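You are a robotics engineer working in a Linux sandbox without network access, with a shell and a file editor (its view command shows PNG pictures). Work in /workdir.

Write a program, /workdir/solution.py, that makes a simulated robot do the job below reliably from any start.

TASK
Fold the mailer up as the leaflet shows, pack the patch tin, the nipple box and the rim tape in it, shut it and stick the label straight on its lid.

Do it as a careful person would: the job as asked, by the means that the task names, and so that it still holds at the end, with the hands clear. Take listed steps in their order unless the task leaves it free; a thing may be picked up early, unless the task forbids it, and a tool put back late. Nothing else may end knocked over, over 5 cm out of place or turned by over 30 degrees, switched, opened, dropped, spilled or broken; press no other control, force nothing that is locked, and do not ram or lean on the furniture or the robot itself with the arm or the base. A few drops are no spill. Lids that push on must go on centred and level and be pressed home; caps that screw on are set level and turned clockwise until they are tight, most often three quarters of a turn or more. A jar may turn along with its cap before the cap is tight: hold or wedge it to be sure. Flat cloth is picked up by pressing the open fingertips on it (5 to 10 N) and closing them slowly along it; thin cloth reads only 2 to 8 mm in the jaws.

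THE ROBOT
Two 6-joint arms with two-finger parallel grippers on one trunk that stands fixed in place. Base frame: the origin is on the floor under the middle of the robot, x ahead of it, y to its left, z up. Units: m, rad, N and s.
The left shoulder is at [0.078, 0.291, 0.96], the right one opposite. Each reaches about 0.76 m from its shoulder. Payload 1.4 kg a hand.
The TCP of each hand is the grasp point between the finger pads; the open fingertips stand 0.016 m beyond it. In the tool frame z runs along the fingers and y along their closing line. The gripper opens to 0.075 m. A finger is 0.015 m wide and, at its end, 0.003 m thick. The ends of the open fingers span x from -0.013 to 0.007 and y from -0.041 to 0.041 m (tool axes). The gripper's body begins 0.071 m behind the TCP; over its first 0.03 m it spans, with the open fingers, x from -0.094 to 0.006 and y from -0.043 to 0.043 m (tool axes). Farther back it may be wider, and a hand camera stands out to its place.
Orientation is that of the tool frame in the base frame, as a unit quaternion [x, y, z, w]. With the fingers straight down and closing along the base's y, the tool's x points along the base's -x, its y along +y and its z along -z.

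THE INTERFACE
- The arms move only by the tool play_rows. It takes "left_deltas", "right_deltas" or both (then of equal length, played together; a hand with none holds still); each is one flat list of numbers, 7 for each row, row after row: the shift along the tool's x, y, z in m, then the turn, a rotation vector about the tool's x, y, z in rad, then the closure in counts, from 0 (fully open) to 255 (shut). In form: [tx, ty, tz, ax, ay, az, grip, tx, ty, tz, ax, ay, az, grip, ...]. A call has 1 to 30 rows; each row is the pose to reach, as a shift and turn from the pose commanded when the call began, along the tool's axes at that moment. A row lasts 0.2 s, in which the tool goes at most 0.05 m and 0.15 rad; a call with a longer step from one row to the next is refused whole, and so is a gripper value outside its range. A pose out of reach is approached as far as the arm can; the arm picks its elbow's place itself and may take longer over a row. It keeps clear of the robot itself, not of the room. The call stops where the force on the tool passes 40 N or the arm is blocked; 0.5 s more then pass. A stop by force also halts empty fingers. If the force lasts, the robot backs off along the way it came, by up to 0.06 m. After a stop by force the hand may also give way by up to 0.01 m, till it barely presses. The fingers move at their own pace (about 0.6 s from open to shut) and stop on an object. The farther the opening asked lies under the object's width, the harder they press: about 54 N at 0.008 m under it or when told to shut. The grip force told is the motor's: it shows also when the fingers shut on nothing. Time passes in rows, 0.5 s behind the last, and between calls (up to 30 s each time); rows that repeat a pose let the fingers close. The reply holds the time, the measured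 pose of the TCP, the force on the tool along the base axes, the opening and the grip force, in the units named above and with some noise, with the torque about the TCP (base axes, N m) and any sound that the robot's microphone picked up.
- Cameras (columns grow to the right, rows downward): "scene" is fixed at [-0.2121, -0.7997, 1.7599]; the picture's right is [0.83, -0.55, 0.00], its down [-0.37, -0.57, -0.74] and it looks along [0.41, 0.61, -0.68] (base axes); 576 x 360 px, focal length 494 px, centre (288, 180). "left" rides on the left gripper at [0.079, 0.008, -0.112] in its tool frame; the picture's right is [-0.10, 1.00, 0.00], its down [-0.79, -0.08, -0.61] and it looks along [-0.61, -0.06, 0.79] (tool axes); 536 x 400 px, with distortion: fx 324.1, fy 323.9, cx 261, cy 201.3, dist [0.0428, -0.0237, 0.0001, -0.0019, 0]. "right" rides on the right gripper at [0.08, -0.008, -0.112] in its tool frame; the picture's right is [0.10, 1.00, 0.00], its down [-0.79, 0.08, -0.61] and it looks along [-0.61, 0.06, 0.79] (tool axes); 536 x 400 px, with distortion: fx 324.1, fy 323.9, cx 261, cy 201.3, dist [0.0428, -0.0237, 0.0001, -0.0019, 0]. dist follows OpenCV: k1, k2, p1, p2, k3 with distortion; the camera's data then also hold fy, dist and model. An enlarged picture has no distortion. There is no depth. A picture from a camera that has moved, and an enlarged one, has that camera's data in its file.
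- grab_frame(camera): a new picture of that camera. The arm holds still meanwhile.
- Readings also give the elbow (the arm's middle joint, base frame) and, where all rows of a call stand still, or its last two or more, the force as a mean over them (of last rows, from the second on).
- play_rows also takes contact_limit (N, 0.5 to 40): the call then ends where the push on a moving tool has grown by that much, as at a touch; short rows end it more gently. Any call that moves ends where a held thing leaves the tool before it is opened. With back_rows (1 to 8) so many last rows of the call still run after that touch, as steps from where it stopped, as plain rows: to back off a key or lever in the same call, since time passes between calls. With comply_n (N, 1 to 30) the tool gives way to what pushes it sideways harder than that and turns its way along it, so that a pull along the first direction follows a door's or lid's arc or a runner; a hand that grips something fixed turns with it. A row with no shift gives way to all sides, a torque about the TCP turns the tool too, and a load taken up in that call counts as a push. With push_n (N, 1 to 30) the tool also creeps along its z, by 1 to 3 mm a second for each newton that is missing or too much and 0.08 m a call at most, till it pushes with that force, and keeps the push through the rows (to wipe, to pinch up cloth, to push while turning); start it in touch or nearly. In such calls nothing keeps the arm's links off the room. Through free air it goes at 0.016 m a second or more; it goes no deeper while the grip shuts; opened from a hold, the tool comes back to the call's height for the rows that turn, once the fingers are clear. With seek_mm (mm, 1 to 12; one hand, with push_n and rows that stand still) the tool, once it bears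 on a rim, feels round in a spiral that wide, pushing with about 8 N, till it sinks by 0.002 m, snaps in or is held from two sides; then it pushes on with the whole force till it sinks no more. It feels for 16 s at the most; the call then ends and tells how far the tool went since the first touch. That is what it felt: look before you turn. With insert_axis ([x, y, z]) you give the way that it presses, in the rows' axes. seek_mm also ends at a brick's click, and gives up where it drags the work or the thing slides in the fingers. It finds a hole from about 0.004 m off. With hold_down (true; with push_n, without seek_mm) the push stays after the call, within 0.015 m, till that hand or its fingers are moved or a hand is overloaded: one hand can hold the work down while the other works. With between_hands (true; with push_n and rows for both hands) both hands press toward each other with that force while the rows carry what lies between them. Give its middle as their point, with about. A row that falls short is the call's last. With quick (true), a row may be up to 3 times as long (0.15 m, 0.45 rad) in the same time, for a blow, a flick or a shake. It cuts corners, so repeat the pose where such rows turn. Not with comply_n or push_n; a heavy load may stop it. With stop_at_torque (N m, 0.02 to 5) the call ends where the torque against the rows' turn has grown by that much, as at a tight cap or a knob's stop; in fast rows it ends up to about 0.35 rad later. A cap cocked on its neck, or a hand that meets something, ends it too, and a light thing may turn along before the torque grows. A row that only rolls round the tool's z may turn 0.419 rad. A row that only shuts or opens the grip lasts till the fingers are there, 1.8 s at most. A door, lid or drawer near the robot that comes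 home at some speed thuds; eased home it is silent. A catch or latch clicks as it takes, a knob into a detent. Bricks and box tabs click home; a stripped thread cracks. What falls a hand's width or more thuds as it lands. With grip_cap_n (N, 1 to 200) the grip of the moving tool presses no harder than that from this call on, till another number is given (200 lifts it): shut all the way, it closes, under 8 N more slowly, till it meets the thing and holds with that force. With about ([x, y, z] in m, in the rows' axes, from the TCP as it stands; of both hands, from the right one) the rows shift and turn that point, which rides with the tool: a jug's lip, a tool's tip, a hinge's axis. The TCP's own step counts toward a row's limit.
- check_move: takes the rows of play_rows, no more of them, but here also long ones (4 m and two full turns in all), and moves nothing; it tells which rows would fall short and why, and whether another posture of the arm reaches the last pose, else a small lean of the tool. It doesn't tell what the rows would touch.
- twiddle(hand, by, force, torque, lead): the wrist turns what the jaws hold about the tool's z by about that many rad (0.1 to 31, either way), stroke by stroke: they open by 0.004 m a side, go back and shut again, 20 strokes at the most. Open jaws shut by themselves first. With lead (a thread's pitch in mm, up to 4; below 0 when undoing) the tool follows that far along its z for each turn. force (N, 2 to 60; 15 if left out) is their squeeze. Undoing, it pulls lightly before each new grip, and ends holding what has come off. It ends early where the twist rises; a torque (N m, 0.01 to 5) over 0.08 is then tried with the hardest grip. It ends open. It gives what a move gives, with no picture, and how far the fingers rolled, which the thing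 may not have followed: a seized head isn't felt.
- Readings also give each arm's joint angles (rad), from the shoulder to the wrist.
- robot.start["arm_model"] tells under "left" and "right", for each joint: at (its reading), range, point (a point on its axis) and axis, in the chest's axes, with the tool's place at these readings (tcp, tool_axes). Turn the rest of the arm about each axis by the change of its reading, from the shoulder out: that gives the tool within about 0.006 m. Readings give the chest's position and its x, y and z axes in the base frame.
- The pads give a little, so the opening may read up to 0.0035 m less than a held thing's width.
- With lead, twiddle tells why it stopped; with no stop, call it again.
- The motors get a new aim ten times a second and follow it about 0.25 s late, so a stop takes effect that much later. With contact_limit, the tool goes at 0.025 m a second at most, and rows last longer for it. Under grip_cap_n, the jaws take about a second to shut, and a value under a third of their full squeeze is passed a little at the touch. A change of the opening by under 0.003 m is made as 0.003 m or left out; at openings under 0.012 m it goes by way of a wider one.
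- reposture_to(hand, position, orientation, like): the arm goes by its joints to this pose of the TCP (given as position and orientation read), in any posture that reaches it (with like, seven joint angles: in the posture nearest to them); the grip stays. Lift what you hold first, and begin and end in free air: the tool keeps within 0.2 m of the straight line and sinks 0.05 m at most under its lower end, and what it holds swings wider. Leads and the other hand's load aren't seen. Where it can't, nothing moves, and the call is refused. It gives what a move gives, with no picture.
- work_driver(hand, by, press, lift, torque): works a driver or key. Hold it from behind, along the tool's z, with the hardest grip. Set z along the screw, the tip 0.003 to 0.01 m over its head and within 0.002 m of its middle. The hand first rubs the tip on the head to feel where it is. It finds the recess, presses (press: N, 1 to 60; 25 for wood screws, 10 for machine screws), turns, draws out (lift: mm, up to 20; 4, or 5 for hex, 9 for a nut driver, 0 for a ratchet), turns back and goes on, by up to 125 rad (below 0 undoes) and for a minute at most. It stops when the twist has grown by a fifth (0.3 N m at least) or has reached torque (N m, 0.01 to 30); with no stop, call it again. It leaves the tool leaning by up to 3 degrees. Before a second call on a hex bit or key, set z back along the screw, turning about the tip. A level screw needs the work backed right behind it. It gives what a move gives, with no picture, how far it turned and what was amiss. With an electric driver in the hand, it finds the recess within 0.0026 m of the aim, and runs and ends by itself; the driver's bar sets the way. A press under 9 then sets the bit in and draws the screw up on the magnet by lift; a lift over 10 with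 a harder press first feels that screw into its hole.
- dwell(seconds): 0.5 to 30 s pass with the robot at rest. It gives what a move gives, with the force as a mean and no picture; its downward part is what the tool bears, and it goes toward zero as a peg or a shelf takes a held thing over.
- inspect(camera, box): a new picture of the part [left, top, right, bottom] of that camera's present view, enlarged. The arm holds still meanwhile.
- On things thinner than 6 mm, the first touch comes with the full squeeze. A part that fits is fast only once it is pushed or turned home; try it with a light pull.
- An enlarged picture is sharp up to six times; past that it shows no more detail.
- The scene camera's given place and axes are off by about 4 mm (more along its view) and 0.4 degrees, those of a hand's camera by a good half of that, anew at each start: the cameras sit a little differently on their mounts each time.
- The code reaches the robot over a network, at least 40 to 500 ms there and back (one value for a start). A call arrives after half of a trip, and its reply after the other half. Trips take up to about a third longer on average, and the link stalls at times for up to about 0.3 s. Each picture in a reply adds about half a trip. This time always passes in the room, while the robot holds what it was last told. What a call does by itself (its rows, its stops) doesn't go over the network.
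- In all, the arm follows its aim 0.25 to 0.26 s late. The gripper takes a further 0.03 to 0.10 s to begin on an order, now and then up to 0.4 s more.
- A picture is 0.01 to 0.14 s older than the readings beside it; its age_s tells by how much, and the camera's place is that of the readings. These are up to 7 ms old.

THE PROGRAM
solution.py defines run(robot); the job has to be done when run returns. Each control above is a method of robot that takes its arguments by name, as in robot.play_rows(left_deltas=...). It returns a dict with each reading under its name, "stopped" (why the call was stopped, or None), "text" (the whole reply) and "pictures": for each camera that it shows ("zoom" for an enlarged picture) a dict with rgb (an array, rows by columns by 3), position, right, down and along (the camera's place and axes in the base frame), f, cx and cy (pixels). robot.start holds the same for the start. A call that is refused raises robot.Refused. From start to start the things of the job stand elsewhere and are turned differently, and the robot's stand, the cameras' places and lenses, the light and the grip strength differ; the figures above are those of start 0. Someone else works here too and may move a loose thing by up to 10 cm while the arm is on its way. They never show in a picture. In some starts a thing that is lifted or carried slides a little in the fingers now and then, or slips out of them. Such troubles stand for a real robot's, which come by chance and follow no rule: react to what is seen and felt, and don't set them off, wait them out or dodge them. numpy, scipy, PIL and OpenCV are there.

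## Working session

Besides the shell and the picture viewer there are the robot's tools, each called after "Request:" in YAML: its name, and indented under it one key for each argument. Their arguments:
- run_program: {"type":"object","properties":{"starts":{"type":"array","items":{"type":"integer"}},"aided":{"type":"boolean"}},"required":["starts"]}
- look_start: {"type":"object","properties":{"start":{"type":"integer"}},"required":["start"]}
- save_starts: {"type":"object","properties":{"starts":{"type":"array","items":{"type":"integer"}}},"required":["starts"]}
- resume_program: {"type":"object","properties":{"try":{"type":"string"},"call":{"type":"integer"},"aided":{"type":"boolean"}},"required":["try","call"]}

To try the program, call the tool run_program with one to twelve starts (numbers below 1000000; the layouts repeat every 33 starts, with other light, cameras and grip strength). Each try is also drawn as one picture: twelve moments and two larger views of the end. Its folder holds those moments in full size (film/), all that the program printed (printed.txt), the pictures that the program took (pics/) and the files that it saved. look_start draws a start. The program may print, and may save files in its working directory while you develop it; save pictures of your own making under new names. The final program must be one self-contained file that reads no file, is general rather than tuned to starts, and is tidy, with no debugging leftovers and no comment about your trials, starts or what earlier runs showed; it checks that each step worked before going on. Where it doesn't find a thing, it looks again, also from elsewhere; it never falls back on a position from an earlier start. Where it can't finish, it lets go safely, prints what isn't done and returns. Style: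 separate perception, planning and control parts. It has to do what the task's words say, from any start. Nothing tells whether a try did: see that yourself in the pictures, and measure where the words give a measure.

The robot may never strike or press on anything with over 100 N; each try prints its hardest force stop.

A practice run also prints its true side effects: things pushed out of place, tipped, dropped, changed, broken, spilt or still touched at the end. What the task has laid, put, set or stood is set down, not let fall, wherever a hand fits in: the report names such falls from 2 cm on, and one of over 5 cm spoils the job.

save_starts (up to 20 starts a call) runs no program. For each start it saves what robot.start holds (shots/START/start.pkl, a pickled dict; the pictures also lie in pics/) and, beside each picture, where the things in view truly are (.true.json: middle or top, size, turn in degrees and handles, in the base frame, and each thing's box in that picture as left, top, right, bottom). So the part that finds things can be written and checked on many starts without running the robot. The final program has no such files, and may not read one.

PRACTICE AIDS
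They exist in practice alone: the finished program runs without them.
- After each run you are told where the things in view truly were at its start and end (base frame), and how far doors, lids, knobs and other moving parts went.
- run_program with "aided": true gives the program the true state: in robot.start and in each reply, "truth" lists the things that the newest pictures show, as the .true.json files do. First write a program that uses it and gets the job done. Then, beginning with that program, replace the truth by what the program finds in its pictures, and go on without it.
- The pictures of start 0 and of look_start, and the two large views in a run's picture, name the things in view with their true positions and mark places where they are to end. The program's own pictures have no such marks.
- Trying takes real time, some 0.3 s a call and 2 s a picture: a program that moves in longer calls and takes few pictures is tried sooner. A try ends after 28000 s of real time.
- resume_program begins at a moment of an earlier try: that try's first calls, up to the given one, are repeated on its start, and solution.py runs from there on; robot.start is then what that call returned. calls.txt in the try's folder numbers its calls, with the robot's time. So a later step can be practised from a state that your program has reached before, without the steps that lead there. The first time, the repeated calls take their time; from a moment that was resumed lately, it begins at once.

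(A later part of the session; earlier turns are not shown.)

```bash
cd /workdir && ls && ls p x && wc -l p/*.py dev.py && cat b.sh && cat p/a_geo.py p/b_arm.py p/c_model.py
```

```text
__pycache__
an1.py
an2.py
an3.py
an4.py
an5.py
b.sh
calall.pkl
dev.py
geo.py
hs.py
off.py
outl.py
p
pics
recal.py
rect.py
runs
shots
solution.py
src
start0
sv.py
t_b.py
t_c.py
t_find.py
tools.py
top.py
truth.py
v
x
p:
a_geo.py
b_arm.py
c_model.py
d_space.py
e_rig.py
f_see.py
g_eyes.py
h_plan.py
i_strokes.py
j_job.py
k_fold.py

x:
cal.py
f1.py
f2.py
  162 p/a_geo.py
  133 p/b_arm.py
   97 p/c_model.py
  131 p/d_space.py
   78 p/e_rig.py
  271 p/f_see.py
   44 p/g_eyes.py
   43 p/h_plan.py
  184 p/i_strokes.py
   65 p/j_job.py
   78 p/k_fold.py
   84 dev.py
 1370 total
#!/bin/bash
cd /workdir; cat p/[a-y]_*.py dev.py "$@" > solution.py; python3 -m py_compile solution.py
"""Folds a mailer, packs three spares in it, shuts it and labels it.

Parts: geometry, models (arm, mailer, free space), control, perception, planning, and the job itself.
Lengths are in metres; fold angles are in degrees, all other angles in radians.
"""
import itertools

import cv2
import numpy as np
from scipy.spatial.transform import Rotation

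MM = 0.001
EX, EY, EZ = np.eye(3)


class Trouble(Exception):
    """A step did not work out."""


# ---------------------------------------------------------------- geometry (all of it takes arrays of things)

def vec(*parts):
    return np.stack(np.broadcast_arrays(*parts), -1).astype(float)


def dot(a, b):
    return np.sum(a * b, -1)


def norm(a):
    return np.linalg.norm(a, axis=-1)


def unit(a):
    return np.asarray(a, float) / (norm(a)[..., None] + 1e-12)


def sind(degrees):
    return np.sin(np.radians(degrees))


def cosd(degrees):
    return np.cos(np.radians(degrees))


def rot(turn):
    turn = np.asarray(turn, float)
    return Rotation.from_rotvec(turn.reshape(-1, 3)).as_matrix().reshape(turn.shape[:-1] + (3, 3))


def rotvec(R):
    return Rotation.from_matrix(R.reshape(-1, 3, 3)).as_rotvec().reshape(R.shape[:-2] + (3,))


def pose(position=(0, 0, 0), R=np.eye(3)):
    position = np.asarray(position, float)
    T = np.zeros(np.broadcast_shapes(position.shape[:-1], R.shape[:-2]) + (4, 4))
    T[..., :3, :3], T[..., :3, 3], T[..., 3, 3] = R, position, 1
    return T


def shift(x=0.0, y=0.0, z=0.0):
    return pose(vec(x, y, z))


def turn(axis, degrees):
    return pose(R=rot(np.radians(degrees)[..., None] * axis))


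def inv(T):
    R = np.swapaxes(T[..., :3, :3], -1, -2)
    return pose(-(R @ T[..., :3, 3:])[..., 0], R)


def place(T, point):
    """One point for each pose."""
    return (T[..., :3, :3] @ np.asarray(point, float)[..., None])[..., 0] + T[..., :3, 3]


def apply(T, points):
    """A list of points for each pose."""
    return points @ np.swapaxes(T[..., :3, :3], -1, -2) + T[..., None, :3, 3]


def twist(x):
    return pose(x[..., :3], rot(x[..., 3:]))


def untwist(T):
    return np.concatenate([T[..., :3, 3], rotvec(T[..., :3, :3])], -1)


def axes(z, toward):
    """The orientation with this z whose x leans toward the given direction."""
    z = unit(z)
    x = unit(toward - z * dot(np.asarray(toward, float), z)[..., None])
    z = np.broadcast_to(z, x.shape)
    return np.stack([x, np.cross(z, x), z], -1)


def heading(T):
    return np.degrees(np.arctan2(T[..., 1, 0], T[..., 0, 0]))


def wrap(degrees, period=360):
    return (degrees + period / 2) % period - period / 2


def gap(A, B):
    """Distance and angle between poses."""
    x = untwist(inv(A) @ B)
    return norm(x[..., :3]), norm(x[..., 3:])


def blend(A, B, share):
    return A @ twist(np.asarray(share, float)[..., None] * untwist(inv(A) @ B))


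def grid(*ranges):
    """All combinations of the values, as one array for each range."""
    return np.array(list(itertools.product(*ranges)), float).reshape(-1, len(ranges)).T


def rim_points(polygon, step):
    """Points along a closed polygon's sides, and each side's direction."""
    points, ways = [], []
    for a, b in zip(polygon, np.roll(polygon, -1, 0)):
        count = max(1, round(norm(b - a) / step))
        points += [a + (b - a) * (i + 0.5) / count for i in range(count)]
        ways += [unit(b - a)] * count
    return np.array(points), np.array(ways)


def inside(polygon, points):
    """Which of the plane points lie within the polygon."""
    result = np.zeros(points.shape[:-1], bool)
    x, y = points[..., 0], points[..., 1]
    for (ax, ay), (bx, by) in zip(polygon, np.roll(polygon, -1, 0)):
        if ay != by:
            result ^= ((ay > y) != (by > y)) & (x < ax + (y - ay) * (bx - ax) / (by - ay))
    return result


def block_points(T, size, step=0.015):
    """Points on the top and sides of a block that stands on the origin of T."""
    points = grid(*[np.linspace(-s / 2, s / 2, max(2, round(s / step) + 1)) for s in size]).T
    outer = (np.abs(points[:, :2]) > np.array(size[:2]) / 2 - 1e-6).any(1) | (points[:, 2] > size[2] / 2 - 1e-6)
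    return apply(T, points[outer] + [0, 0, size[2] / 2])


def settle(misses, x, soft, rounds=3):
    """Least squares that heeds misses beyond `soft` less and less; gives the solution and its misses."""
    for _ in range(rounds):
        miss = misses(x)
        J, step = np.stack([(misses(x + 1e-6 * e) - miss) / 1e-6 for e in np.eye(len(x))], 1), 0 * x
        weight = np.ones(len(miss))
        for _ in range(15):
            step = -np.linalg.solve((J.T * weight) @ J, J.T @ (weight * miss))
            weight = 1 / (1 + ((miss + J @ step) / soft) ** 2)
        x = x + step
    return x, misses(x)


# ---------------------------------------------------------------- model of the arms

JOINTS = [0, 1, 3, 4, 5, 6]
OPEN = 75 * MM
TIP = np.array([1, 0, 16]) * MM

# An arm's errors: joint zeros, camera mount (shift, turn), foot shift, foot tilt.
ERROR_MEAN = np.array([0, -6, 5, 7, 0, 0, 0.3, 0, 3.4, 2, 1, 0, 4, 0, -1.5, 0, -17]) / 1000
ERROR_MIRRORED = np.array([-2, 0, 0, 0, 2, 5, 0, 0, 0, 0, 0, 0, 0, 0.7, 0, 10, 0]) / 1000
ERROR_SPREAD = np.array([15, 12, 10, 35, 40, 40, 2.2, 2.2, 2.7, 4, 4, 4, 4, 3, 3, 5, 5]) / 1000
FLEX = np.array([1.0, 0.2, 13.5, 15, -10]) / 1000
MASSES = np.array([1.2, 0.9, 0.4, 0.4, 0.8])


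class Linkage:
    """Closed-form kinematics. Angles: swing, lift, elbow, wrist pitch, wrist side, roll."""

    def __init__(self, model, chest):
        points = apply(chest, np.array(model["point"])[JOINTS])
        ways = unit(np.array(model["axis"])[JOINTS] @ chest[:3, :3].T)
        u, _, vt = np.linalg.svd(np.array(model["tool_axes"]).T)
        tool = chest @ pose(model["tcp"], u @ vt)
        along = np.linalg.lstsq(np.stack([ways[4], -ways[5]], 1), points[5] - points[4], rcond=None)[0][0]
        wrist = points[4] + along * ways[4]
        self.wrist = place(inv(tool), wrist)
        self.foot = points[0]
        self.shoulder = np.array([norm((points[1] - points[0])[:2]), points[1][2]])
        self.links = norm(np.array([points[2] - points[1], points[3] - points[2], wrist - points[3]]))
        mirror = np.sign(ways[0][2])
        signs = np.array([mirror, 1, 1, 1, mirror, mirror])
        zeros = np.array([0, 0, 0.24, -0.24, np.pi / 2, 0])
        self.limits = np.sort((np.array(model["range"])[JOINTS] - zeros[:, None]) * signs[:, None], 1)

    @staticmethod
    def plane(swing):
        ahead = vec(np.cos(swing), np.sin(swing), 0)
        return ahead, np.cross(EZ, ahead), lambda a: np.sin(a)[..., None] * ahead + np.cos(a)[..., None] * EZ

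    def forward(self, q):
        """The tool's pose; the places of shoulder, elbow, knuckle and wrist; the axes of the last five joints."""
        ahead, left, along = self.plane(q[..., 0])
        pitches = np.cumsum(q[..., 1:4], -1)
        joints = [self.foot * [1, 1, 0] + self.shoulder[0] * ahead + self.shoulder[1] * EZ]
        for i in range(3):
            joints.append(joints[-1] + self.links[i] * along(pitches[..., i]))
        across = along(pitches[..., 2] + np.pi / 2)
        z = np.cos(q[..., 4:5]) * along(pitches[..., 2]) - np.sin(q[..., 4:5]) * left
        R = axes(z, np.cos(q[..., 5:]) * across + np.sin(q[..., 5:]) * np.cross(z, across))
        return pose(joints[3] - R @ self.wrist, R), np.stack(joints, -2), np.stack([left, left, left, across, z], -2)

    def inverse(self, T):
        """Angles for the poses; one that is too far gets an elbow angle below zero."""
        x, z, wrist = T[..., :3, 0], T[..., :3, 2], place(T, self.wrist)
        swing = np.arctan2(wrist[..., 1] - self.foot[1], wrist[..., 0] - self.foot[0])
        ahead, left, along = self.plane(swing)
        pitch = np.arctan2(dot(z, ahead), z[..., 2]) % (2 * np.pi)
        span = wrist - self.links[2] * along(pitch) - self.foot * [1, 1, 0] - self.shoulder[0] * ahead - self.shoulder[1] * EZ
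        upper, lower = self.links[:2]
        cosine = (dot(span, span) - upper ** 2 - lower ** 2) / (2 * upper * lower)
        elbow = np.arccos(np.clip(cosine, -1, 1))
        lift = (np.arctan2(dot(span, ahead), span[..., 2]) + 1) % (2 * np.pi) - 1
        lift = lift - np.arctan2(lower * np.sin(elbow), upper + lower * np.cos(elbow))
        across = along(pitch + np.pi / 2)
        return vec(swing, lift, elbow - np.maximum(cosine - 1, 0), pitch - lift - elbow,
                   -np.arcsin(np.clip(dot(z, left), -1, 1)), np.arctan2(dot(np.cross(across, x), z), dot(across, x)))

    def room(self, q):
        """How far (rad) the postures stay from the limits and from a stretched elbow or a wrist turned square."""
        room = np.minimum(q - self.limits[:, 0], self.limits[:, 1] - q)
        room[..., 2] = np.minimum(room[..., 2], (q[..., 2] - 0.25) / 2)
        room[..., 4] -= 0.15
        return room.min(-1)


class Arm:
    """One arm: what it was told, what it reads, and where its hand truly is."""

    def __init__(self, side, start):
        self.side = side
        self.sign = 1 if side == "left" else -1
        self.linkage = Linkage(start["arm_model"][side], pose(start["chest position"], np.array(start["chest axes"]).T))
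        self.errors = self.usual_errors()
        self.mount = None
        self.read(start)
        self.aim_q = self.q
        self.opening = OPEN

    def usual_errors(self):
        return ERROR_MEAN + self.sign * ERROR_MIRRORED

    def read(self, reply):
        R = Rotation.from_quat(reply[self.side + "_orientation"]).as_matrix()
        self.q = self.linkage.inverse(pose(reply[self.side + "_position"], R))
        self.force = np.array(reply[self.side + "_wrist_force"])
        self.width = reply[self.side + "_grip_width"]
        self.squeeze = reply[self.side + "_grasp_force"]

    def bend(self, q, errors):
        """What the links' angles have beyond the motors' readings."""
        T, joints, ways = self.linkage.forward(q)
        hand = place(T, self.linkage.wrist + [0.02, 0, 0.05])[..., None, :]
        centres = np.concatenate([(joints[..., :2, :] + joints[..., 1:3, :]) / 2, joints[..., 2:, :], hand], -2)
        moments = np.cumsum((centres * MASSES[:, None])[..., ::-1, :], -2)[..., ::-1, :]
        levers = moments - np.cumsum(MASSES[::-1])[::-1, None] * joints[..., [0, 1, 2, 3, 3], :]
        sag = FLEX * -9.81 * np.cross(ways, levers)[..., 2]
        return errors[:6] + np.concatenate([0 * sag[..., :1], sag], -1)

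    def footing(self, errors):
        R, foot = rot([errors[15], errors[16], 0]), self.linkage.foot
        return pose(foot - R @ foot + errors[12:15], R)

    def true(self, q, errors=None):
        errors = self.errors if errors is None else errors
        return self.footing(errors) @ self.linkage.forward(q + self.bend(q, errors))[0]

    def camera(self, q, errors=None):
        errors = self.errors if errors is None else errors
        return self.true(q, errors) @ self.mount @ twist(errors[6:12])

    def solve(self, T):
        """Motor angles that put the hand truly at the poses."""
        links = self.linkage.inverse(inv(self.footing(self.errors)) @ T)
        return links - self.bend(links, self.errors)

    @property
    def at(self):
        return self.true(self.q)

    @property
    def aim(self):
        return self.true(self.aim_q)


# ---------------------------------------------------------------- model of the mailer
# Its frame: x to its right, y to its back, z up, from the middle of the base panel.
# A panel's frame: x from its crease outward, y out of its inner face, z along the crease.

CARD = 3 * MM
SIDES = (1, -1)


class Panel:
    def __init__(self, parent, crease, outward, outline):
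        self.parent = parent
        out = vec(*outward, 0)
        self.flat = pose(vec(*crease, 0) * MM, np.stack([out, EZ, np.cross(out, EZ)], 1))
        shape = apply(inv(self.flat), vec(*np.array(outline).T, 0) * MM)[:, [0, 2]]
        self.shape = shape if cv2.contourArea(shape.astype(np.float32) * 1000, True) > 0 else shape[::-1]
        self.length, self.low, self.high = shape[:, 0].max(), shape[:, 1].min(), shape[:, 1].max()
        face = grid(np.arange(shape[:, 0].min() + 0.008, self.length, 0.012), np.arange(self.low + 0.008, self.high, 0.012)).T
        self.points = self.lift(np.vstack([rim_points(self.shape, 0.008)[0], face[inside(self.shape, face)]]))

    @staticmethod
    def lift(points, height=0.0):
        return vec(points[..., 0], height, points[..., 1])


def cut_blank():
    """The die line in mm. Panels at the sides are named with their side: 1 right, -1 left."""
    def whole(half):
        return half + [(-x, y) for x, y in half[::-1] if x]

    panels = {
        "base": Panel(None, (0, 0), (1, 0), whole([(88.2, -56.5), (88.2, 56.5)])),
        "front": Panel("base", (0, -56.5), (0, -1),
                       whole([(84.8, -56.5), (84.8, -129.2), (11, -129.2), (9.3, -123.4), (5.3, -119.5), (0, -118.2)])),
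        "back": Panel("base", (0, 56.5), (0, 1), whole([(84.8, 56.5), (84.8, 129.2)])),
        "lid": Panel("back", (0, 129.2), (0, 1), whole([(76.6, 129.2), (76.6, 237.5)])),
        "flap": Panel("lid", (0, 237.5), (0, 1),
                      whole([(71.9, 237.5), (71.9, 283), (70.5, 291), (65.4, 299), (58, 303.8), (50, 305.3)]))}
    ear = [(84.8, 60), (132, 60), (136, 64), (136, 111), (111, 125.2), (84.8, 127)]
    wing = [(76.6, 131.8), (87, 133.3), (94.2, 135.8), (107.5, 143), (117.5, 151.6), (129.2, 164.2), (139.5, 178.3),
            (139.5, 209.5), (76.6, 231.5)]
    strips = {"outer": [(88.2, 56.4), (93, 57.7), (161.3, 57.7)], "top": [(161.3, 53.5), (168, 53.3)],
              "inner": [(168, 53.3), (237, 50.5), (237, 41), (239.5, 38.5), (239.5, 21), (237, 18.5)]}
    for side in SIDES:
        for wall, end in (("front", -1), ("back", 1)):
            panels[wall + " ear", side] = Panel(wall, (84.8 * side, 88 * end), (side, 0), np.array(ear) * [side, end])
        panels["wing", side] = Panel("lid", (76.6 * side, 194), (side, 0), np.array(wing) * [side, 1])
        parent = "base"
        for name, half in strips.items():
            outline = np.array(half + [(x, -y) for x, y in half[::-1]]) * [side, 1]
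            panels[name, side] = Panel(parent, (half[0][0] * side, 0), (side, 0), outline)
            parent = name, side
    return panels


PANELS = cut_blank()
CREASES = list(PANELS)[1:]
SLOT = np.array([(78.6, 18.5), (78.6, 41), (83.4, 41), (83.4, 18.5)]) * MM
LINKS = {name: inv(PANELS[PANELS[name].parent].flat) @ PANELS[name].flat for name in CREASES}


class Mailer:
    """The mailer's pose and fold angles."""

    def __init__(self, T, angles=None):
        self.T = T
        self.angles = angles or dict.fromkeys(CREASES, 0.0)

    def __getitem__(self, name):
        return self.angles[name]

    def bent(self, changes, T=None):
        return Mailer(self.T if T is None else T, {**self.angles, **changes})

    def frames(self):
        frames = {"base": self.T @ PANELS["base"].flat}
        for name in CREASES:
            frames[name] = frames[PANELS[name].parent] @ LINKS[name] @ turn(EZ, self.angles[name])
        return frames

    def frame(self, name):
        if name == "base":
            return self.T @ PANELS["base"].flat
        return self.crease(name) @ turn(EZ, self.angles[name])

    def crease(self, name):
        """The panel's frame as if it were not folded."""
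        return self.frame(PANELS[name].parent) @ LINKS[name]

    def points(self, only=None, without=()):
        frames = self.frames()
        return np.vstack([apply(frames[name], PANELS[name].points) for name in only or PANELS if name not in without])



def kind(name):
    return name if isinstance(name, str) else name[0]
```

```bash
cd /workdir && cat p/d_space.py p/e_rig.py
```

```text
# ---------------------------------------------------------------- model of the free space

STAND_FRONT, STAND_TOP = 0.115, 0.905
LINK_RADIUS = 0.04


def finger_distance(P, opening):
    """Rough signed distance of points in the tool frame from the fingers."""
    x, y, up = P[..., 0], np.abs(P[..., 1]) - opening / 2, 0.016 - P[..., 2]
    slant = np.minimum((-x - 0.0045 - up) * 0.71, (-x + 0.06 - 2.2 * up) * 0.41)
    outer = y - 0.003 - np.maximum(0.17 * up, 0.33 * up - 0.0045)
    return np.maximum.reduce([-up, up - 0.08, x - 0.0065, -x - 0.094, slant, 0.04 * up - y, outer])


def body_distance(P, opening):
    """Rough signed distance of points in the tool frame from the gripper's body, its motor and the camera."""
    x, y, z = P[..., 0], np.abs(P[..., 1]), P[..., 2]
    plate = np.maximum.reduce([np.abs(x + 0.044) - 0.05, y - np.maximum(0.043, opening / 2 + 0.024), np.abs(z + 0.075) - 0.013])
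    motor = np.maximum(np.hypot(x + 0.044, y) - 0.03, np.abs(z + 0.14) - 0.055)
    camera = np.maximum.reduce([np.abs(x - 0.042) - 0.057, y - 0.02, np.abs(z + 0.12) - 0.016])
    return np.minimum.reduce([plate, motor, camera])


def link_distance(P, a, b):
    """Distance of points from the arm's link between a and b."""
    way, rel = (b - a)[..., None, :], P - a[..., None, :]
    along = np.clip(dot(rel, way) / dot(way, way), 0, 1)
    return norm(rel - along[..., None] * way) - LINK_RADIUS


def hand_parts(opening):
    """Points on the hand's convex parts, in the tool frame: lower and upper fingers, plate, motor, camera."""
    half = opening / 2 / MM
    wide = max(43, half + 24)
    levels = [grid(xs, np.add(ys, half), [z]).T for xs, ys, z in (((-4.5, 6.5), (0, 3), 16), ((-29, 6.5), (1, 8), -12),
                                                                 ((-56, -25, 6.5), (2, 17), -40), ((-93, -44, 6.5), (3, 22), -54))]
    fingers = [np.vstack(part) * [1, side, 1] for part in (levels[:3], levels[2:]) for side in SIDES]
    plate = grid((-94, -60, -27, 6.5), (-wide, -wide / 2, 0, wide / 2, wide), (-62, -88)).T
    angle, z = grid(np.arange(0, 360, 45), (-110, -135, -160, -190))
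    camera = grid((-15, 25, 65, 99), (-20, 20), (-104, -136)).T
    return [part * MM for part in (*fingers, plate, vec(-44 + 30 * cosd(angle), 30 * sind(angle), z), camera)]


def arm_parts(arm, q, opening):
    """Points on the convex parts of a hand and its arm."""
    joints, T = arm.linkage.forward(q)[1], arm.true(q)
    spine = np.vstack([np.linspace(joints[i], joints[i + 1], count) for i, count in enumerate((6, 7, 3))])
    ball = unit(np.vstack([np.eye(3), -np.eye(3), grid(SIDES, SIDES, SIDES).T])) * LINK_RADIUS
    return [apply(T, part) for part in hand_parts(opening)] + [np.vstack([a + ball, b + ball]) for a, b in zip(spine, spine[1:])]


def arm_points(arm, q, opening):
    return np.unique(np.vstack(arm_parts(arm, q, opening)), axis=0)


class Space:
    """Tells how much clearance postures have from the table, the robot and the things that stand about."""

    def __init__(self, table):
        self.table = table
        self.things = {}

    def fixed(self, without=()):
        return np.vstack([np.zeros((0, 3))] + [points for name, points in self.things.items() if name not in without])

    def own_margin(self, arm, q, T, opening):
        """Clearance from the joints' limits, the table (but for the fingertips) and the robot's stand."""
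        local = np.vstack(hand_parts(opening))
        hand = apply(T, local)
        joints = arm.linkage.forward(q)[1][..., 2:, :]
        stand = lambda P: np.maximum(P[..., 0] - STAND_FRONT, P[..., 2] - STAND_TOP).min(-1)
        low = hand[..., 2] - self.table + np.interp(local[:, 2], [-0.04, -0.012, 0.016], [0, 0.01, 1])
        return np.minimum.reduce([arm.linkage.room(q) * 0.12, low.min(-1), joints[..., 2].min(-1) - self.table - LINK_RADIUS,
                                  stand(hand) - 0.018, stand(joints) - LINK_RADIUS - 0.018])

    @staticmethod
    def hand_margin(T, opening, points, fingers=True):
        """Clearance of the hand from the points."""
        if not len(points):
            return np.full(T.shape[:-2], 1.0)
        local = apply(inv(T).astype(np.float32), points.astype(np.float32))
        distance = body_distance(local, opening)
        return (np.minimum(distance, finger_distance(local, opening)) if fingers else distance).min(-1)

    def arm_margin(self, arm, q, T, opening, points, fingers=True):
        """Clearance of the hand and the forearm from the points."""
        joints, few = arm.linkage.forward(q)[1].astype(np.float32), points[::3].astype(np.float32)
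        links = [link_distance(few, joints[..., i, :], joints[..., i + 1, :]).min(-1, initial=1.0) for i in (1, 2)]
        return np.minimum.reduce([self.hand_margin(T, opening, points, fingers), *links])

    def margin(self, arm, T, opening, points, touched=None, other=None, q=None):
        """The least of all clearances for each pose. The fingers may meet the points in `touched`;
        `other` are points on the other arm."""
        shape = T.shape[:-2]
        T = T.reshape(-1, 4, 4)
        q = arm.solve(T) if q is None else q.reshape(-1, 6)
        result = self.own_margin(arm, q, T, opening)
        for group, fingers, spare in ((other, True, 0.018), (points, True, 0.0), (touched, False, 0.0)):
            alive = np.flatnonzero(result > -0.004)
            for i in (np.array_split(alive, len(alive) // 200 + 1) if group is not None and len(alive) else ()):
                result[i] = np.minimum(result[i], self.arm_margin(arm, q[i], T[i], opening, group, fingers) - spare)
        return result.reshape(shape)

    def route(self, arm, goal, opening, points, other, wanted=0.012):
        """Postures that lead from the arm's aim to the goal posture through free air."""
        def track(*stations):
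            return np.vstack([np.linspace(a, b, 2 + int(np.abs(b - a).max() / 0.05)) for a, b in zip(stations, stations[1:])])

        def clear(q):
            T = arm.true(q)
            margin = np.minimum(self.margin(arm, T, opening, points, other=other, q=q), place(T, TIP)[:, 2] - self.table)
            away = [np.abs(q - q[i]).max(1) * 0.04 for i in (0, -1)]
            return (margin >= np.minimum.reduce([away[0] + margin[0] - 0.003, away[1] + margin[-1] - 0.003, 0 * margin + wanted])).all()

        start, random = arm.aim_q, np.random.default_rng(0)
        if clear(track(start, goal)):
            return [goal]
        ends = arm.true(np.array([start, goal]))
        for count, shares in ((150, (0.5,)), (400, (0.1, 0.9))):
            scale = np.linspace(0.25, 1.5, count)[:, None, None]
            stray = scale * (random.normal(size=(count, len(shares), 6)) * [0.06, 0.06, 0.04, 0.25, 0.25, 0.25] + [0, 0, 0.08, 0, 0, 0])
            middle = arm.true(start + np.array(shares)[:, None] * (goal - start))
            T = pose(middle[..., :3, 3] + stray[..., :3], rot(stray[..., 3:]) @ middle[..., :3, :3])
            q = arm.solve(T)
            free = self.margin(arm, T, opening, points, other=other, q=q).min(1) > wanted
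            for stations in q[free][:60]:
                if clear(track(start, *stations, goal)):
                    return [*stations, goal]
        raise Trouble(f"the {arm.side} hand finds no free way to {np.round(ends[1, :3, 3], 3)}")


# ---------------------------------------------------------------- control

ROW = 0.2


class Rig:
    """Moves both arms along paths of true hand poses."""

    def __init__(self, robot):
        self.robot = robot
        self.left, self.right = self.arms = [Arm(side, robot.start) for side in ("left", "right")]
        self.heard = ""

    def other(self, arm):
        return self.right if arm is self.left else self.left

    def take(self, reply):
        for arm in self.arms:
            arm.read(reply)
        self.heard = reply["text"]
        return reply["stopped"] or ("out of reach" if "short by" in reply["text"] else None)

    @staticmethod
    def paced(arm, stations, speed, spin):
        """Rows of motor angles along the arm's aim and the stations, at an even pace."""
        q = np.vstack([arm.aim_q, stations])
        q = np.vstack([np.linspace(a, b, 1 + int(np.abs(b - a).max() / 0.04), endpoint=False) for a, b in zip(q, q[1:])] + [q[-1]])
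        T = arm.linkage.forward(q)[0]
        distance, angle = gap(T[:-1], T[1:])
        cost = np.maximum.reduce([distance / speed, angle / spin, np.abs(np.diff(q, axis=0)).max(1) / 0.9, 0 * angle + 1e-6])
        clock = np.r_[0, np.cumsum(cost)]
        ticks = np.linspace(0, clock[-1], 1 + int(np.ceil(clock[-1] / ROW)))[1:]
        return np.stack([np.interp(ticks, clock, joint) for joint in q.T], 1)

    def play(self, tracks, openings=None, **options):
        """Plays rows of motor angles for one arm or both; returns why that stopped early, or None."""
        count = max(len(track) for track in tracks.values())
        for first in range(0, count, 30):
            rows, index = {}, np.arange(first, min(count, first + 30))
            for arm, track in tracks.items():
                q = np.asarray(track)[np.minimum(index, len(track) - 1)]
                opening = np.atleast_1d((openings or {}).get(arm, arm.opening))
                opening = np.clip(opening[np.minimum(index, len(opening) - 1)], 0, OPEN)
                steps = untwist(inv(arm.linkage.forward(arm.aim_q)[0]) @ arm.linkage.forward(q)[0])
                rows[arm.side + "_deltas"] = np.c_[steps, 255 * (1 - opening / OPEN)].ravel().tolist()
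                arm.aim_q, arm.opening = q[-1], float(opening[-1])
            stopped = self.take(self.robot.play_rows(**rows, **options))
            if stopped:
                for arm in tracks:
                    arm.aim_q = arm.q
                return stopped
        return None

    def rows(self, arm, stations, speed=0.08, spin=0.6):
        """Rows that take the hand along straight lines through the poses."""
        T = np.concatenate([arm.aim[None], np.reshape(stations, (-1, 4, 4))])
        distance, angle = gap(T[:-1], T[1:])
        counts = 1 + np.maximum(distance / 0.015, angle / 0.08).astype(int)
        q = arm.solve(np.concatenate([blend(a, b, np.arange(1, n + 1) / n) for a, b, n in zip(T, T[1:], counts)]))
        if arm.linkage.room(q[-1]) < -0.1 or arm.linkage.room(q).min() < -0.15:
            raise Trouble(f"the {arm.side} hand cannot reach {np.round(T[-1, :3, 3], 3)}")
        return self.paced(arm, q, speed, spin)

    def move(self, arm, *stations, speed=0.08, spin=0.6, opening=None, **options):
        rows = self.rows(arm, np.concatenate([np.reshape(T, (-1, 4, 4)) for T in stations]), speed, spin)
        return self.play({arm: rows}, None if opening is None else {arm: opening}, **options)

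    def swing(self, arm, postures, opening=None):
        """Goes by the joints through free air."""
        return self.play({arm: self.paced(arm, postures, 0.2, 0.68)}, None if opening is None else {arm: opening})

    def grip(self, arm, opening, **options):
        return self.play({arm: [arm.aim_q]}, {arm: opening}, **options)

    def wait(self, seconds):
        self.take(self.robot.dwell(seconds=seconds))
```

```bash
cd /workdir && cat p/i_strokes.py p/j_job.py p/k_fold.py
```

```text
class Strokes:
    """Candidates for one piece of work by one hand: the same stations, each with its stage of the work,
    the opening and the mailer's shape there, but with other hand poses."""

    def __init__(self, touched, cost=0.0):
        self.touched, self.cost = touched, cost
        self.stations = []

    def add(self, stage, T, opening, shape):
        self.stations.append((stage, T, opening, shape))

    def clearances(self, space, arm, other, need):
        """Each candidate's least clearance, as far as that is above the need."""
        least = np.ones(len(self.stations[0][1]))
        for _, T, opening, shape in self.stations:
            alive = np.flatnonzero(least > need)
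            if not len(alive):
                break
            card = shape.points(without=self.touched)
            points = np.vstack([space.fixed(), card[card[:, 2] > space.table + 0.005]])
            least[alive] = np.minimum(least[alive], space.margin(arm, T[alive], opening, points, shape.points(self.touched), other))
        return least


class Stroke:
    """The candidate that was picked."""

    def __init__(self, arm, strokes, index, room):
        self.arm, self.room, self.index, self.strokes = arm, room, index, strokes
        self.stages, poses, self.openings, self.shapes = zip(*strokes.stations)
        self.poses = np.array([T[index] for T in poses])

    def __getitem__(self, stage):
        return self.poses[[name == stage for name in self.stages]]

    def opening(self, stage):
        return self.openings[self.stages.index(stage)]

    def swept(self):
        """Points that the arm passes."""
        return thinned(np.vstack([arm_points(self.arm, q, opening) for q, opening in zip(self.arm.solve(self.poses), self.openings)]), 0.012)


def choose(space, options, others, need=0.004):
    """Of the candidates for any of the arms, the one with the most room for its cost; None if none is free."""
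    best, worth = None, -np.inf
    for strokes, (arm, other) in itertools.product(options, others.items()):
        room = strokes.clearances(space, arm, other, need)
        value = np.where(room > need, np.minimum(room, 0.02) - strokes.cost, -np.inf)
        if value.max(initial=-np.inf) > worth:
            best, worth = Stroke(arm, strokes, value.argmax(), room[value.argmax()]), value.max()
    return best


def course(mailer, *changes, step=12):
    """The shapes on the mailer's way through the changes of its angles."""
    shapes = [mailer]
    for change in changes:
        start = shapes[-1]
        count = int(np.ceil(max(abs(value - start[name]) for name, value in change.items()) / step))
        shapes += [start.bent({name: start[name] + (value - start[name]) * k / count for name, value in change.items()})
                   for k in range(1, count + 1)]
    return shapes


def thinned(points, cell):
    return points[np.unique(np.round(points / cell).astype(int), axis=0, return_index=True)[1]]


def clasp(x, z, slant, flip):
    """The tool in a panel's frame, with the tips at (x, z) on both faces; it comes in over the free end,
    slanted toward the panel's z by so many degrees."""
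    back = vec(cosd(slant), 0, sind(slant))
    R = axes(-back, flip[..., None] * np.cross(back, EY))
    return pose(vec(x, 0, z) - R @ TIP, R)


def prod(x, y, tilt, aside, z, slant, flip):
    """The tool in a crease's frame, closing across the crease. A point at the fingers' ends, `aside` of their middle,
    is at (x, y, z), and the tool stands like a panel that is folded by `tilt`."""
    return shift(x, y, 0) @ turn(EZ, tilt) @ shift(5.5 * MM * np.abs(sind(slant)), -aside, 0) @ clasp(0, z, slant, flip)


def pinches(mailer, name, places, lift):
    """One fingertip stands by the crease of a lying panel, the other at its free edge, and the hand rolls over the first."""
    z, slant, flip = grid(places, np.arange(-40, 41, 10), SIDES)
    length = free_edge(name)
    span = min(OPEN, length + 3 * MM)
    level = 90 - np.degrees(CARD / span)
    C, foot = mailer.crease(name), length * cosd(mailer[name]) - span
    strokes = Strokes([name], np.abs(slant) * 0.0003 + np.abs(z) * 0.02)
    stations = [("in", 0.006, 0.035, 0), ("down", 0.006, 0, 0), ("down", 0, 0, 0)]
    stations += [("roll", 0, 0, roll) for roll in np.linspace(0, lift, 5)] + [("out", 0.006, 0.04, lift)]
    for stage, x, y, roll in stations:
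        T = C @ prod(foot + x, CARD / 2 + y, level + roll, span / 2, z, slant, flip)
        strokes.add(stage, T, span, mailer.bent({name: mailer[name] + roll}))
    return strokes


def free_edge(name):
    return 69 * MM if name[0] == "inner" else PANELS[name].length


def clasps(name, depth):
    """Grips over a panel's cut edges: the tips' place (x, z), the slant and the way round."""
    panel = PANELS[name]
    index = np.flatnonzero((RIM_PANEL == list(PANELS).index(name)) & (RIM_CREASE < 0))[::3]
    i, slant, flip = grid(index, np.arange(-120, 121, 15), SIDES)
    rim, outward = RIM_POINT[i.astype(int)][:, [0, 2]], RIM_OUTWARD[i.astype(int)][:, [0, 2]]
    back = vec(cosd(slant), sind(slant))
    tips = rim - depth * back
    pad = [tips + along * back + across * back[:, ::-1] * [1, -1] for along in (-0.004, 0.6 * depth) for across in (-0.008, 0.008)]
    good = (dot(back, outward) > 0.45) & inside(panel.shape, np.array(pad)).all(0) & (tips[:, 0] > 0.018)
    return tips[good, 0], tips[good, 1], slant[good], flip[good]


def fork(mailer, name, grips, ahead, depth):
    """The grips as they are when the jaws lead the panel by an angle: its edge lies on one finger, its face under the other."""
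    x, z, slant, flip = grips
    edge = x + depth * cosd(slant)
    aside = (edge - x) * np.tan(np.radians(ahead)) / 2
    return mailer.frame(name) @ shift(edge) @ turn(EZ, ahead) @ shift(-edge, aside) @ clasp(*grips)


def turnings(mailer, name, ahead, there, back, depth=0.022):
    """The jaws go over a panel's edge, shut, lead the card through the changes `there` and `back`, and leave."""
    grips = clasps(name, depth)
    opening = 0.018 + depth * np.tan(np.radians(abs(ahead))) if ahead else 0.03
    T = fork(mailer, name, grips, ahead, depth)
    strokes = Strokes([name])
    strokes.add("in", T @ shift(z=-depth - 0.015), opening, mailer)
    strokes.add("over", T, opening, mailer)
    shapes = course(mailer.bent({name: mailer[name] + ahead}), *there)
    for stage, shape in [("there", shape) for shape in shapes] + [("back", shape) for shape in course(shapes[-1], *back)]:
        T = shape.frame(name) @ clasp(*grips)
        strokes.add(stage, T, CARD, shape)
    strokes.add("open", T, 0.036, shape)
    strokes.add("out", T @ shift(z=-depth - 0.015), 0.036, shape)
    strokes.grips = grips
    return strokes


def presses(spots, shapes, surface=CARD / 2, opening=0.07):
    """Both open fingertips come down on the mailer, about one of the spots, and go along with it through the shapes."""
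    i, way, slant, flip = grid(range(len(spots)), np.arange(0, 180, 30), np.arange(-45, 46, 15), SIDES)
    spot = np.array(spots)[i.astype(int)]
    local = shift(*spot.T, surface) @ turn(EZ, way) @ turn(EX, 90) @ prod(0, 0, 90, 0, 0, slant, flip)
    strokes = Strokes(["base"], np.abs(slant) * 0.0001)
    strokes.add("in", shift(z=0.04) @ shapes[0].T @ local, opening, shapes[0])
    for shape in shapes:
        strokes.add("down", shape.T @ local, opening, shape)
    strokes.spot = spot
    return strokes


def way_to_place(mailer, things, wish, front):
    """Poses along which the mailer slides to the free place that is nearest to the wished (x, y, heading)."""
    cell, low = 0.002, np.array([-0.1, -0.8])
    free = np.ones((600, 800), np.uint8)
    for points in things:
        cv2.fillConvexPoly(free, cv2.convexHull(((points[:, :2] - low)[:, ::-1] / cell).astype(np.int32)), 0)
    room = cv2.distanceTransform(free, cv2.DIST_L2, 5) * cell
    shape = thinned(Mailer(np.eye(4), mailer.angles).points() * [1, 1, 0], 0.02).astype(np.float32)

    def placed(x):
        return shift(x[..., 0], x[..., 1], mailer.T[2, 3]) @ turn(EZ, x[..., 2])

    def clearance(x):
        return sample(room, (apply(placed(x).astype(np.float32), shape)[..., :2] - low)[..., ::-1] / cell).min(-1)

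    start = np.r_[mailer.T[:2, 3], heading(mailer.T)]
    goals = wish + grid(np.arange(-0.03, 0.12, 0.01), np.arange(-0.12, 0.17, 0.01), np.arange(-30, 31, 3)).T
    goals = goals[goals[:, 0] > front + 0.07]
    cost = (((goals - wish) / [0.02, 0.04, 8]) ** 2).sum(1) + (np.maximum(0.02 - clearance(goals), 0) / 0.006) ** 4
    goal = goals[cost.argmin()]
    vias = (start + goal) / 2 + grid(np.arange(-3, 4) * 0.02, np.arange(-4, 5) * 0.02, np.arange(-3, 4) * 8).T
    ways = np.concatenate([np.linspace(start, vias, 6, False, axis=1), np.linspace(vias, goal, 7, axis=1)], 1)
    length = norm(np.diff(ways, axis=1) * [1, 1, 0.004]).sum(1)
    tight = (np.maximum(0.02 - clearance(ways), 0) ** 2).mean(1) * 1000
    way = ways[np.argmin(length + tight + (vias[:, 0] < front + 0.07))]
    way_to_place.clear = clearance(way)
    return placed(way)

# ---------------------------------------------------------------- the job

TABLE = 0.73


class Bench:
    """What is known of the bench, and the moves and looks that all steps share."""

    def __init__(self, robot):
        self.rig = Rig(robot)
        self.eyes = Eyes(self.rig)
        self.space = Space(TABLE)
        self.mailer = None

    def others(self, arm):
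        other = self.rig.other(arm)
        return arm_points(other, other.aim_q, other.opening)

    def obstacles(self):
        return np.vstack([self.space.fixed()] + ([self.mailer.points()] if self.mailer else []))

    def go(self, arm, T, opening=None):
        """Takes a hand through free air to a pose."""
        widest = max(arm.opening, opening or 0)
        way = self.space.route(arm, arm.solve(T), widest, self.obstacles(), self.others(arm))
        stopped = self.rig.swing(arm, way, opening)
        if stopped:
            raise Trouble(f"the {arm.side} hand was stopped on its way: {stopped}")

    def rest(self, arm):
        T = rest_pose(arm, self.eyes.wide.T[:3, 3], self.mailer.points()[::8] if self.mailer else self.middle())
        if gap(arm.aim, T)[0] > 0.03:
            self.go(arm, T)

    def middle(self):
        """Points all over the part of the table that both hands reach."""
        return grid(np.linspace(0.22, 0.72, 9), np.linspace(-0.3, 0.35, 11), [self.space.table]).T

    def survey(self):
        """Finds the blank and, from how the cameras see it, the errors of both arms and of the scene camera."""
        rig, eyes = self.rig, self.eyes
        for arm in sorted(rig.arms, key=lambda arm: -arm.sign * arm.aim[1, 3]):
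            self.rest(arm)
        blank = Mailer(find_blank(eyes.scene(self.middle(), 0.04), self.space.table)[0][1])
        wide = eyes.scene(blank.points(), 0.04)
        blank = Fit(blank, [wide], doubts(0.03, 4), (25, 16, 10, 6, 4, 3, 2, 2)).mailer
        sightings, tips, fingertips = {arm: [] for arm in rig.arms}, {arm: [] for arm in rig.arms}, {}
        for arm in rig.arms:
            for T in survey_poses(self.space, arm, blank.T, self.others(arm), 7):
                self.go(arm, T, OPEN)
                view = eyes.hand(arm)
                seen = sight_blank(view, blank, len(sightings[arm]) < 3)
                tips[arm].append(sight_fingertips(view, arm.mount))
                fingertips[arm] = np.ma.median(np.ma.masked_invalid(tips[arm]), 0).filled(np.nan)
                if seen:
                    sightings[arm].append((view, *seen))
                    blank.T, self.misfit = adjust(rig.arms, sightings, fingertips, blank.T)
            self.rest(arm)
        self.debug = sightings, tips
        fit = Fit(blank, [wide], doubts(), (20, 14, 9, 6, 4, 3, 2, 2))
        eyes.scene_error = wide.T @ twist(fit.cameras[0]) @ inv(wide.T) @ eyes.scene_error
        eyes.scene_doubt = np.r_[[0.0003] * 3, [0.0003] * 3]
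        self.mailer = blank



class Folder(Bench):
    """The ways to move and bend the card."""

    keeps = 0.59

    def pick(self, *choices, arms=None):
        """The best stroke among the first options that have a free one."""
        for options in itertools.chain(*choices):
            stroke = choose(self.space, options, {arm: self.others(arm) for arm in arms or self.rig.arms})
            if stroke:
                return stroke
        raise Trouble("no hand has room for the work")

    def shove(self, wish):
        things = [points[points[:, 2] < self.space.table + 0.03] for points in self.space.things.values()]
        way = way_to_place(self.mailer, things, wish, self.front)
        stroke = self.pick([[presses([(0, 0), (0.03, 0), (-0.03, 0)], [self.mailer.bent({}, T) for T in way])]])
        rig, arm, down = self.rig, stroke.arm, shift(z=-0.003)
        self.go(arm, stroke["in"][0], stroke.opening("in"))
        rig.move(arm, down @ stroke["down"][0], speed=0.04)
        rig.move(arm, down @ stroke["down"][1:], speed=0.06, spin=0.3)
        for _ in range(2):
            state(self, arm, "drag")
            lag = (stroke.poses[-1] - arm.at)[:3, 3]
            rig.move(arm, shift(*lag[:2]) @ arm.aim)
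        state(self, arm, "drag")
        self.mailer = stroke.shapes[-1]
        rig.move(arm, down @ arm.at, shift(z=0.05) @ arm.at)
        return arm

    def pinch(self, names, arms=None):
        places = {"front": [-0.06, -0.03, 0.03, 0.06], "back ear": [-0.01, 0, 0.01], "inner": [-0.008, 0, 0.008]}
        stroke = self.pick(([pinches(self.mailer, name, places[kind(name)], lift) for name in names] for lift in (60, 50, 40)), arms=arms)
        rig, arm, roll = self.rig, stroke.arm, stroke["roll"]
        roll = shift(z=-0.006 - 0.017 * gap(roll[0], roll)[1]) @ roll
        self.go(arm, stroke["in"][0], stroke.opening("in"))
        rig.move(arm, stroke["down"], roll[0], speed=0.03)
        rig.grip(arm, 0, grip_cap_n=8)
        state(self, arm, "pinched")
        if not rig.move(arm, roll[1:], spin=0.4):
            state(self, arm, "rolled"); shot(self, "rolled")
            rig.wait(2)
            rig.move(arm, stroke["roll"][-1])
        rig.grip(arm, stroke.opening("out"))
        rig.move(arm, shift(z=0.04) @ arm.aim)
        return stroke

    def lead(self, stroke, linger=6):
        """Takes a panel by its faces, leads it along the stroke and lets it go."""
        rig, arm = self.rig, stroke.arm
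        print("lead", arm.side, np.array([g[stroke.index] for g in stroke.strokes.grips]) * [1e3, 1e3, 1, 1], show(stroke.shapes[stroke.stages.index("back")]), "room %.0f" % (stroke.room * 1e3))
        self.go(arm, stroke["in"][0], stroke.opening("in"))
        rig.move(arm, stroke["over"], speed=0.04)
        rig.move(arm, stroke["there"][0], opening=0, grip_cap_n=30, speed=0.03)
        state(self, arm, "shut"); shot(self, "shut")
        rig.move(arm, stroke["there"], speed=0.07, spin=0.5)
        state(self, arm, "led"); shot(self, "led")
        rig.wait(linger)
        rig.move(arm, stroke["back"], speed=0.1)
        rig.grip(arm, stroke.opening("open"))
        rig.move(arm, stroke["out"])

    def front_turnings(self):
        m = self.mailer
        for top in (147, 135, 120, 105, 90):
            yield [turnings(m, "front", ahead, [{"front": top}], [{"front": max(self.keeps * top, m["front"] + ahead)}])
                   for ahead in ((0,) if m["front"] > 65 else (0, 20, 35))]

    def back_turnings(self, m, ear):
        for top in (147, 135, 120) if m["back"] > 25 else ():
            yield [turnings(m, ear, ahead, [{"back": max(85, m["back"]), ear: 0}, {"back": top, ear: lag}],
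                            [{"back": self.keeps * top, ear: 0}])
                   for ahead in {0, -min(m[ear], 15), -min(m[ear], 30)} for lag in (-30, -45)]
        for top in (92, 80, 70, 60):
            yield [turnings(m, ear, ahead, [{"back": top, ear: last}], [{"back": self.keeps * top - 3}])
                   for ahead in (0, 10, 20, 35) for last in (30, 45, 60)]
```

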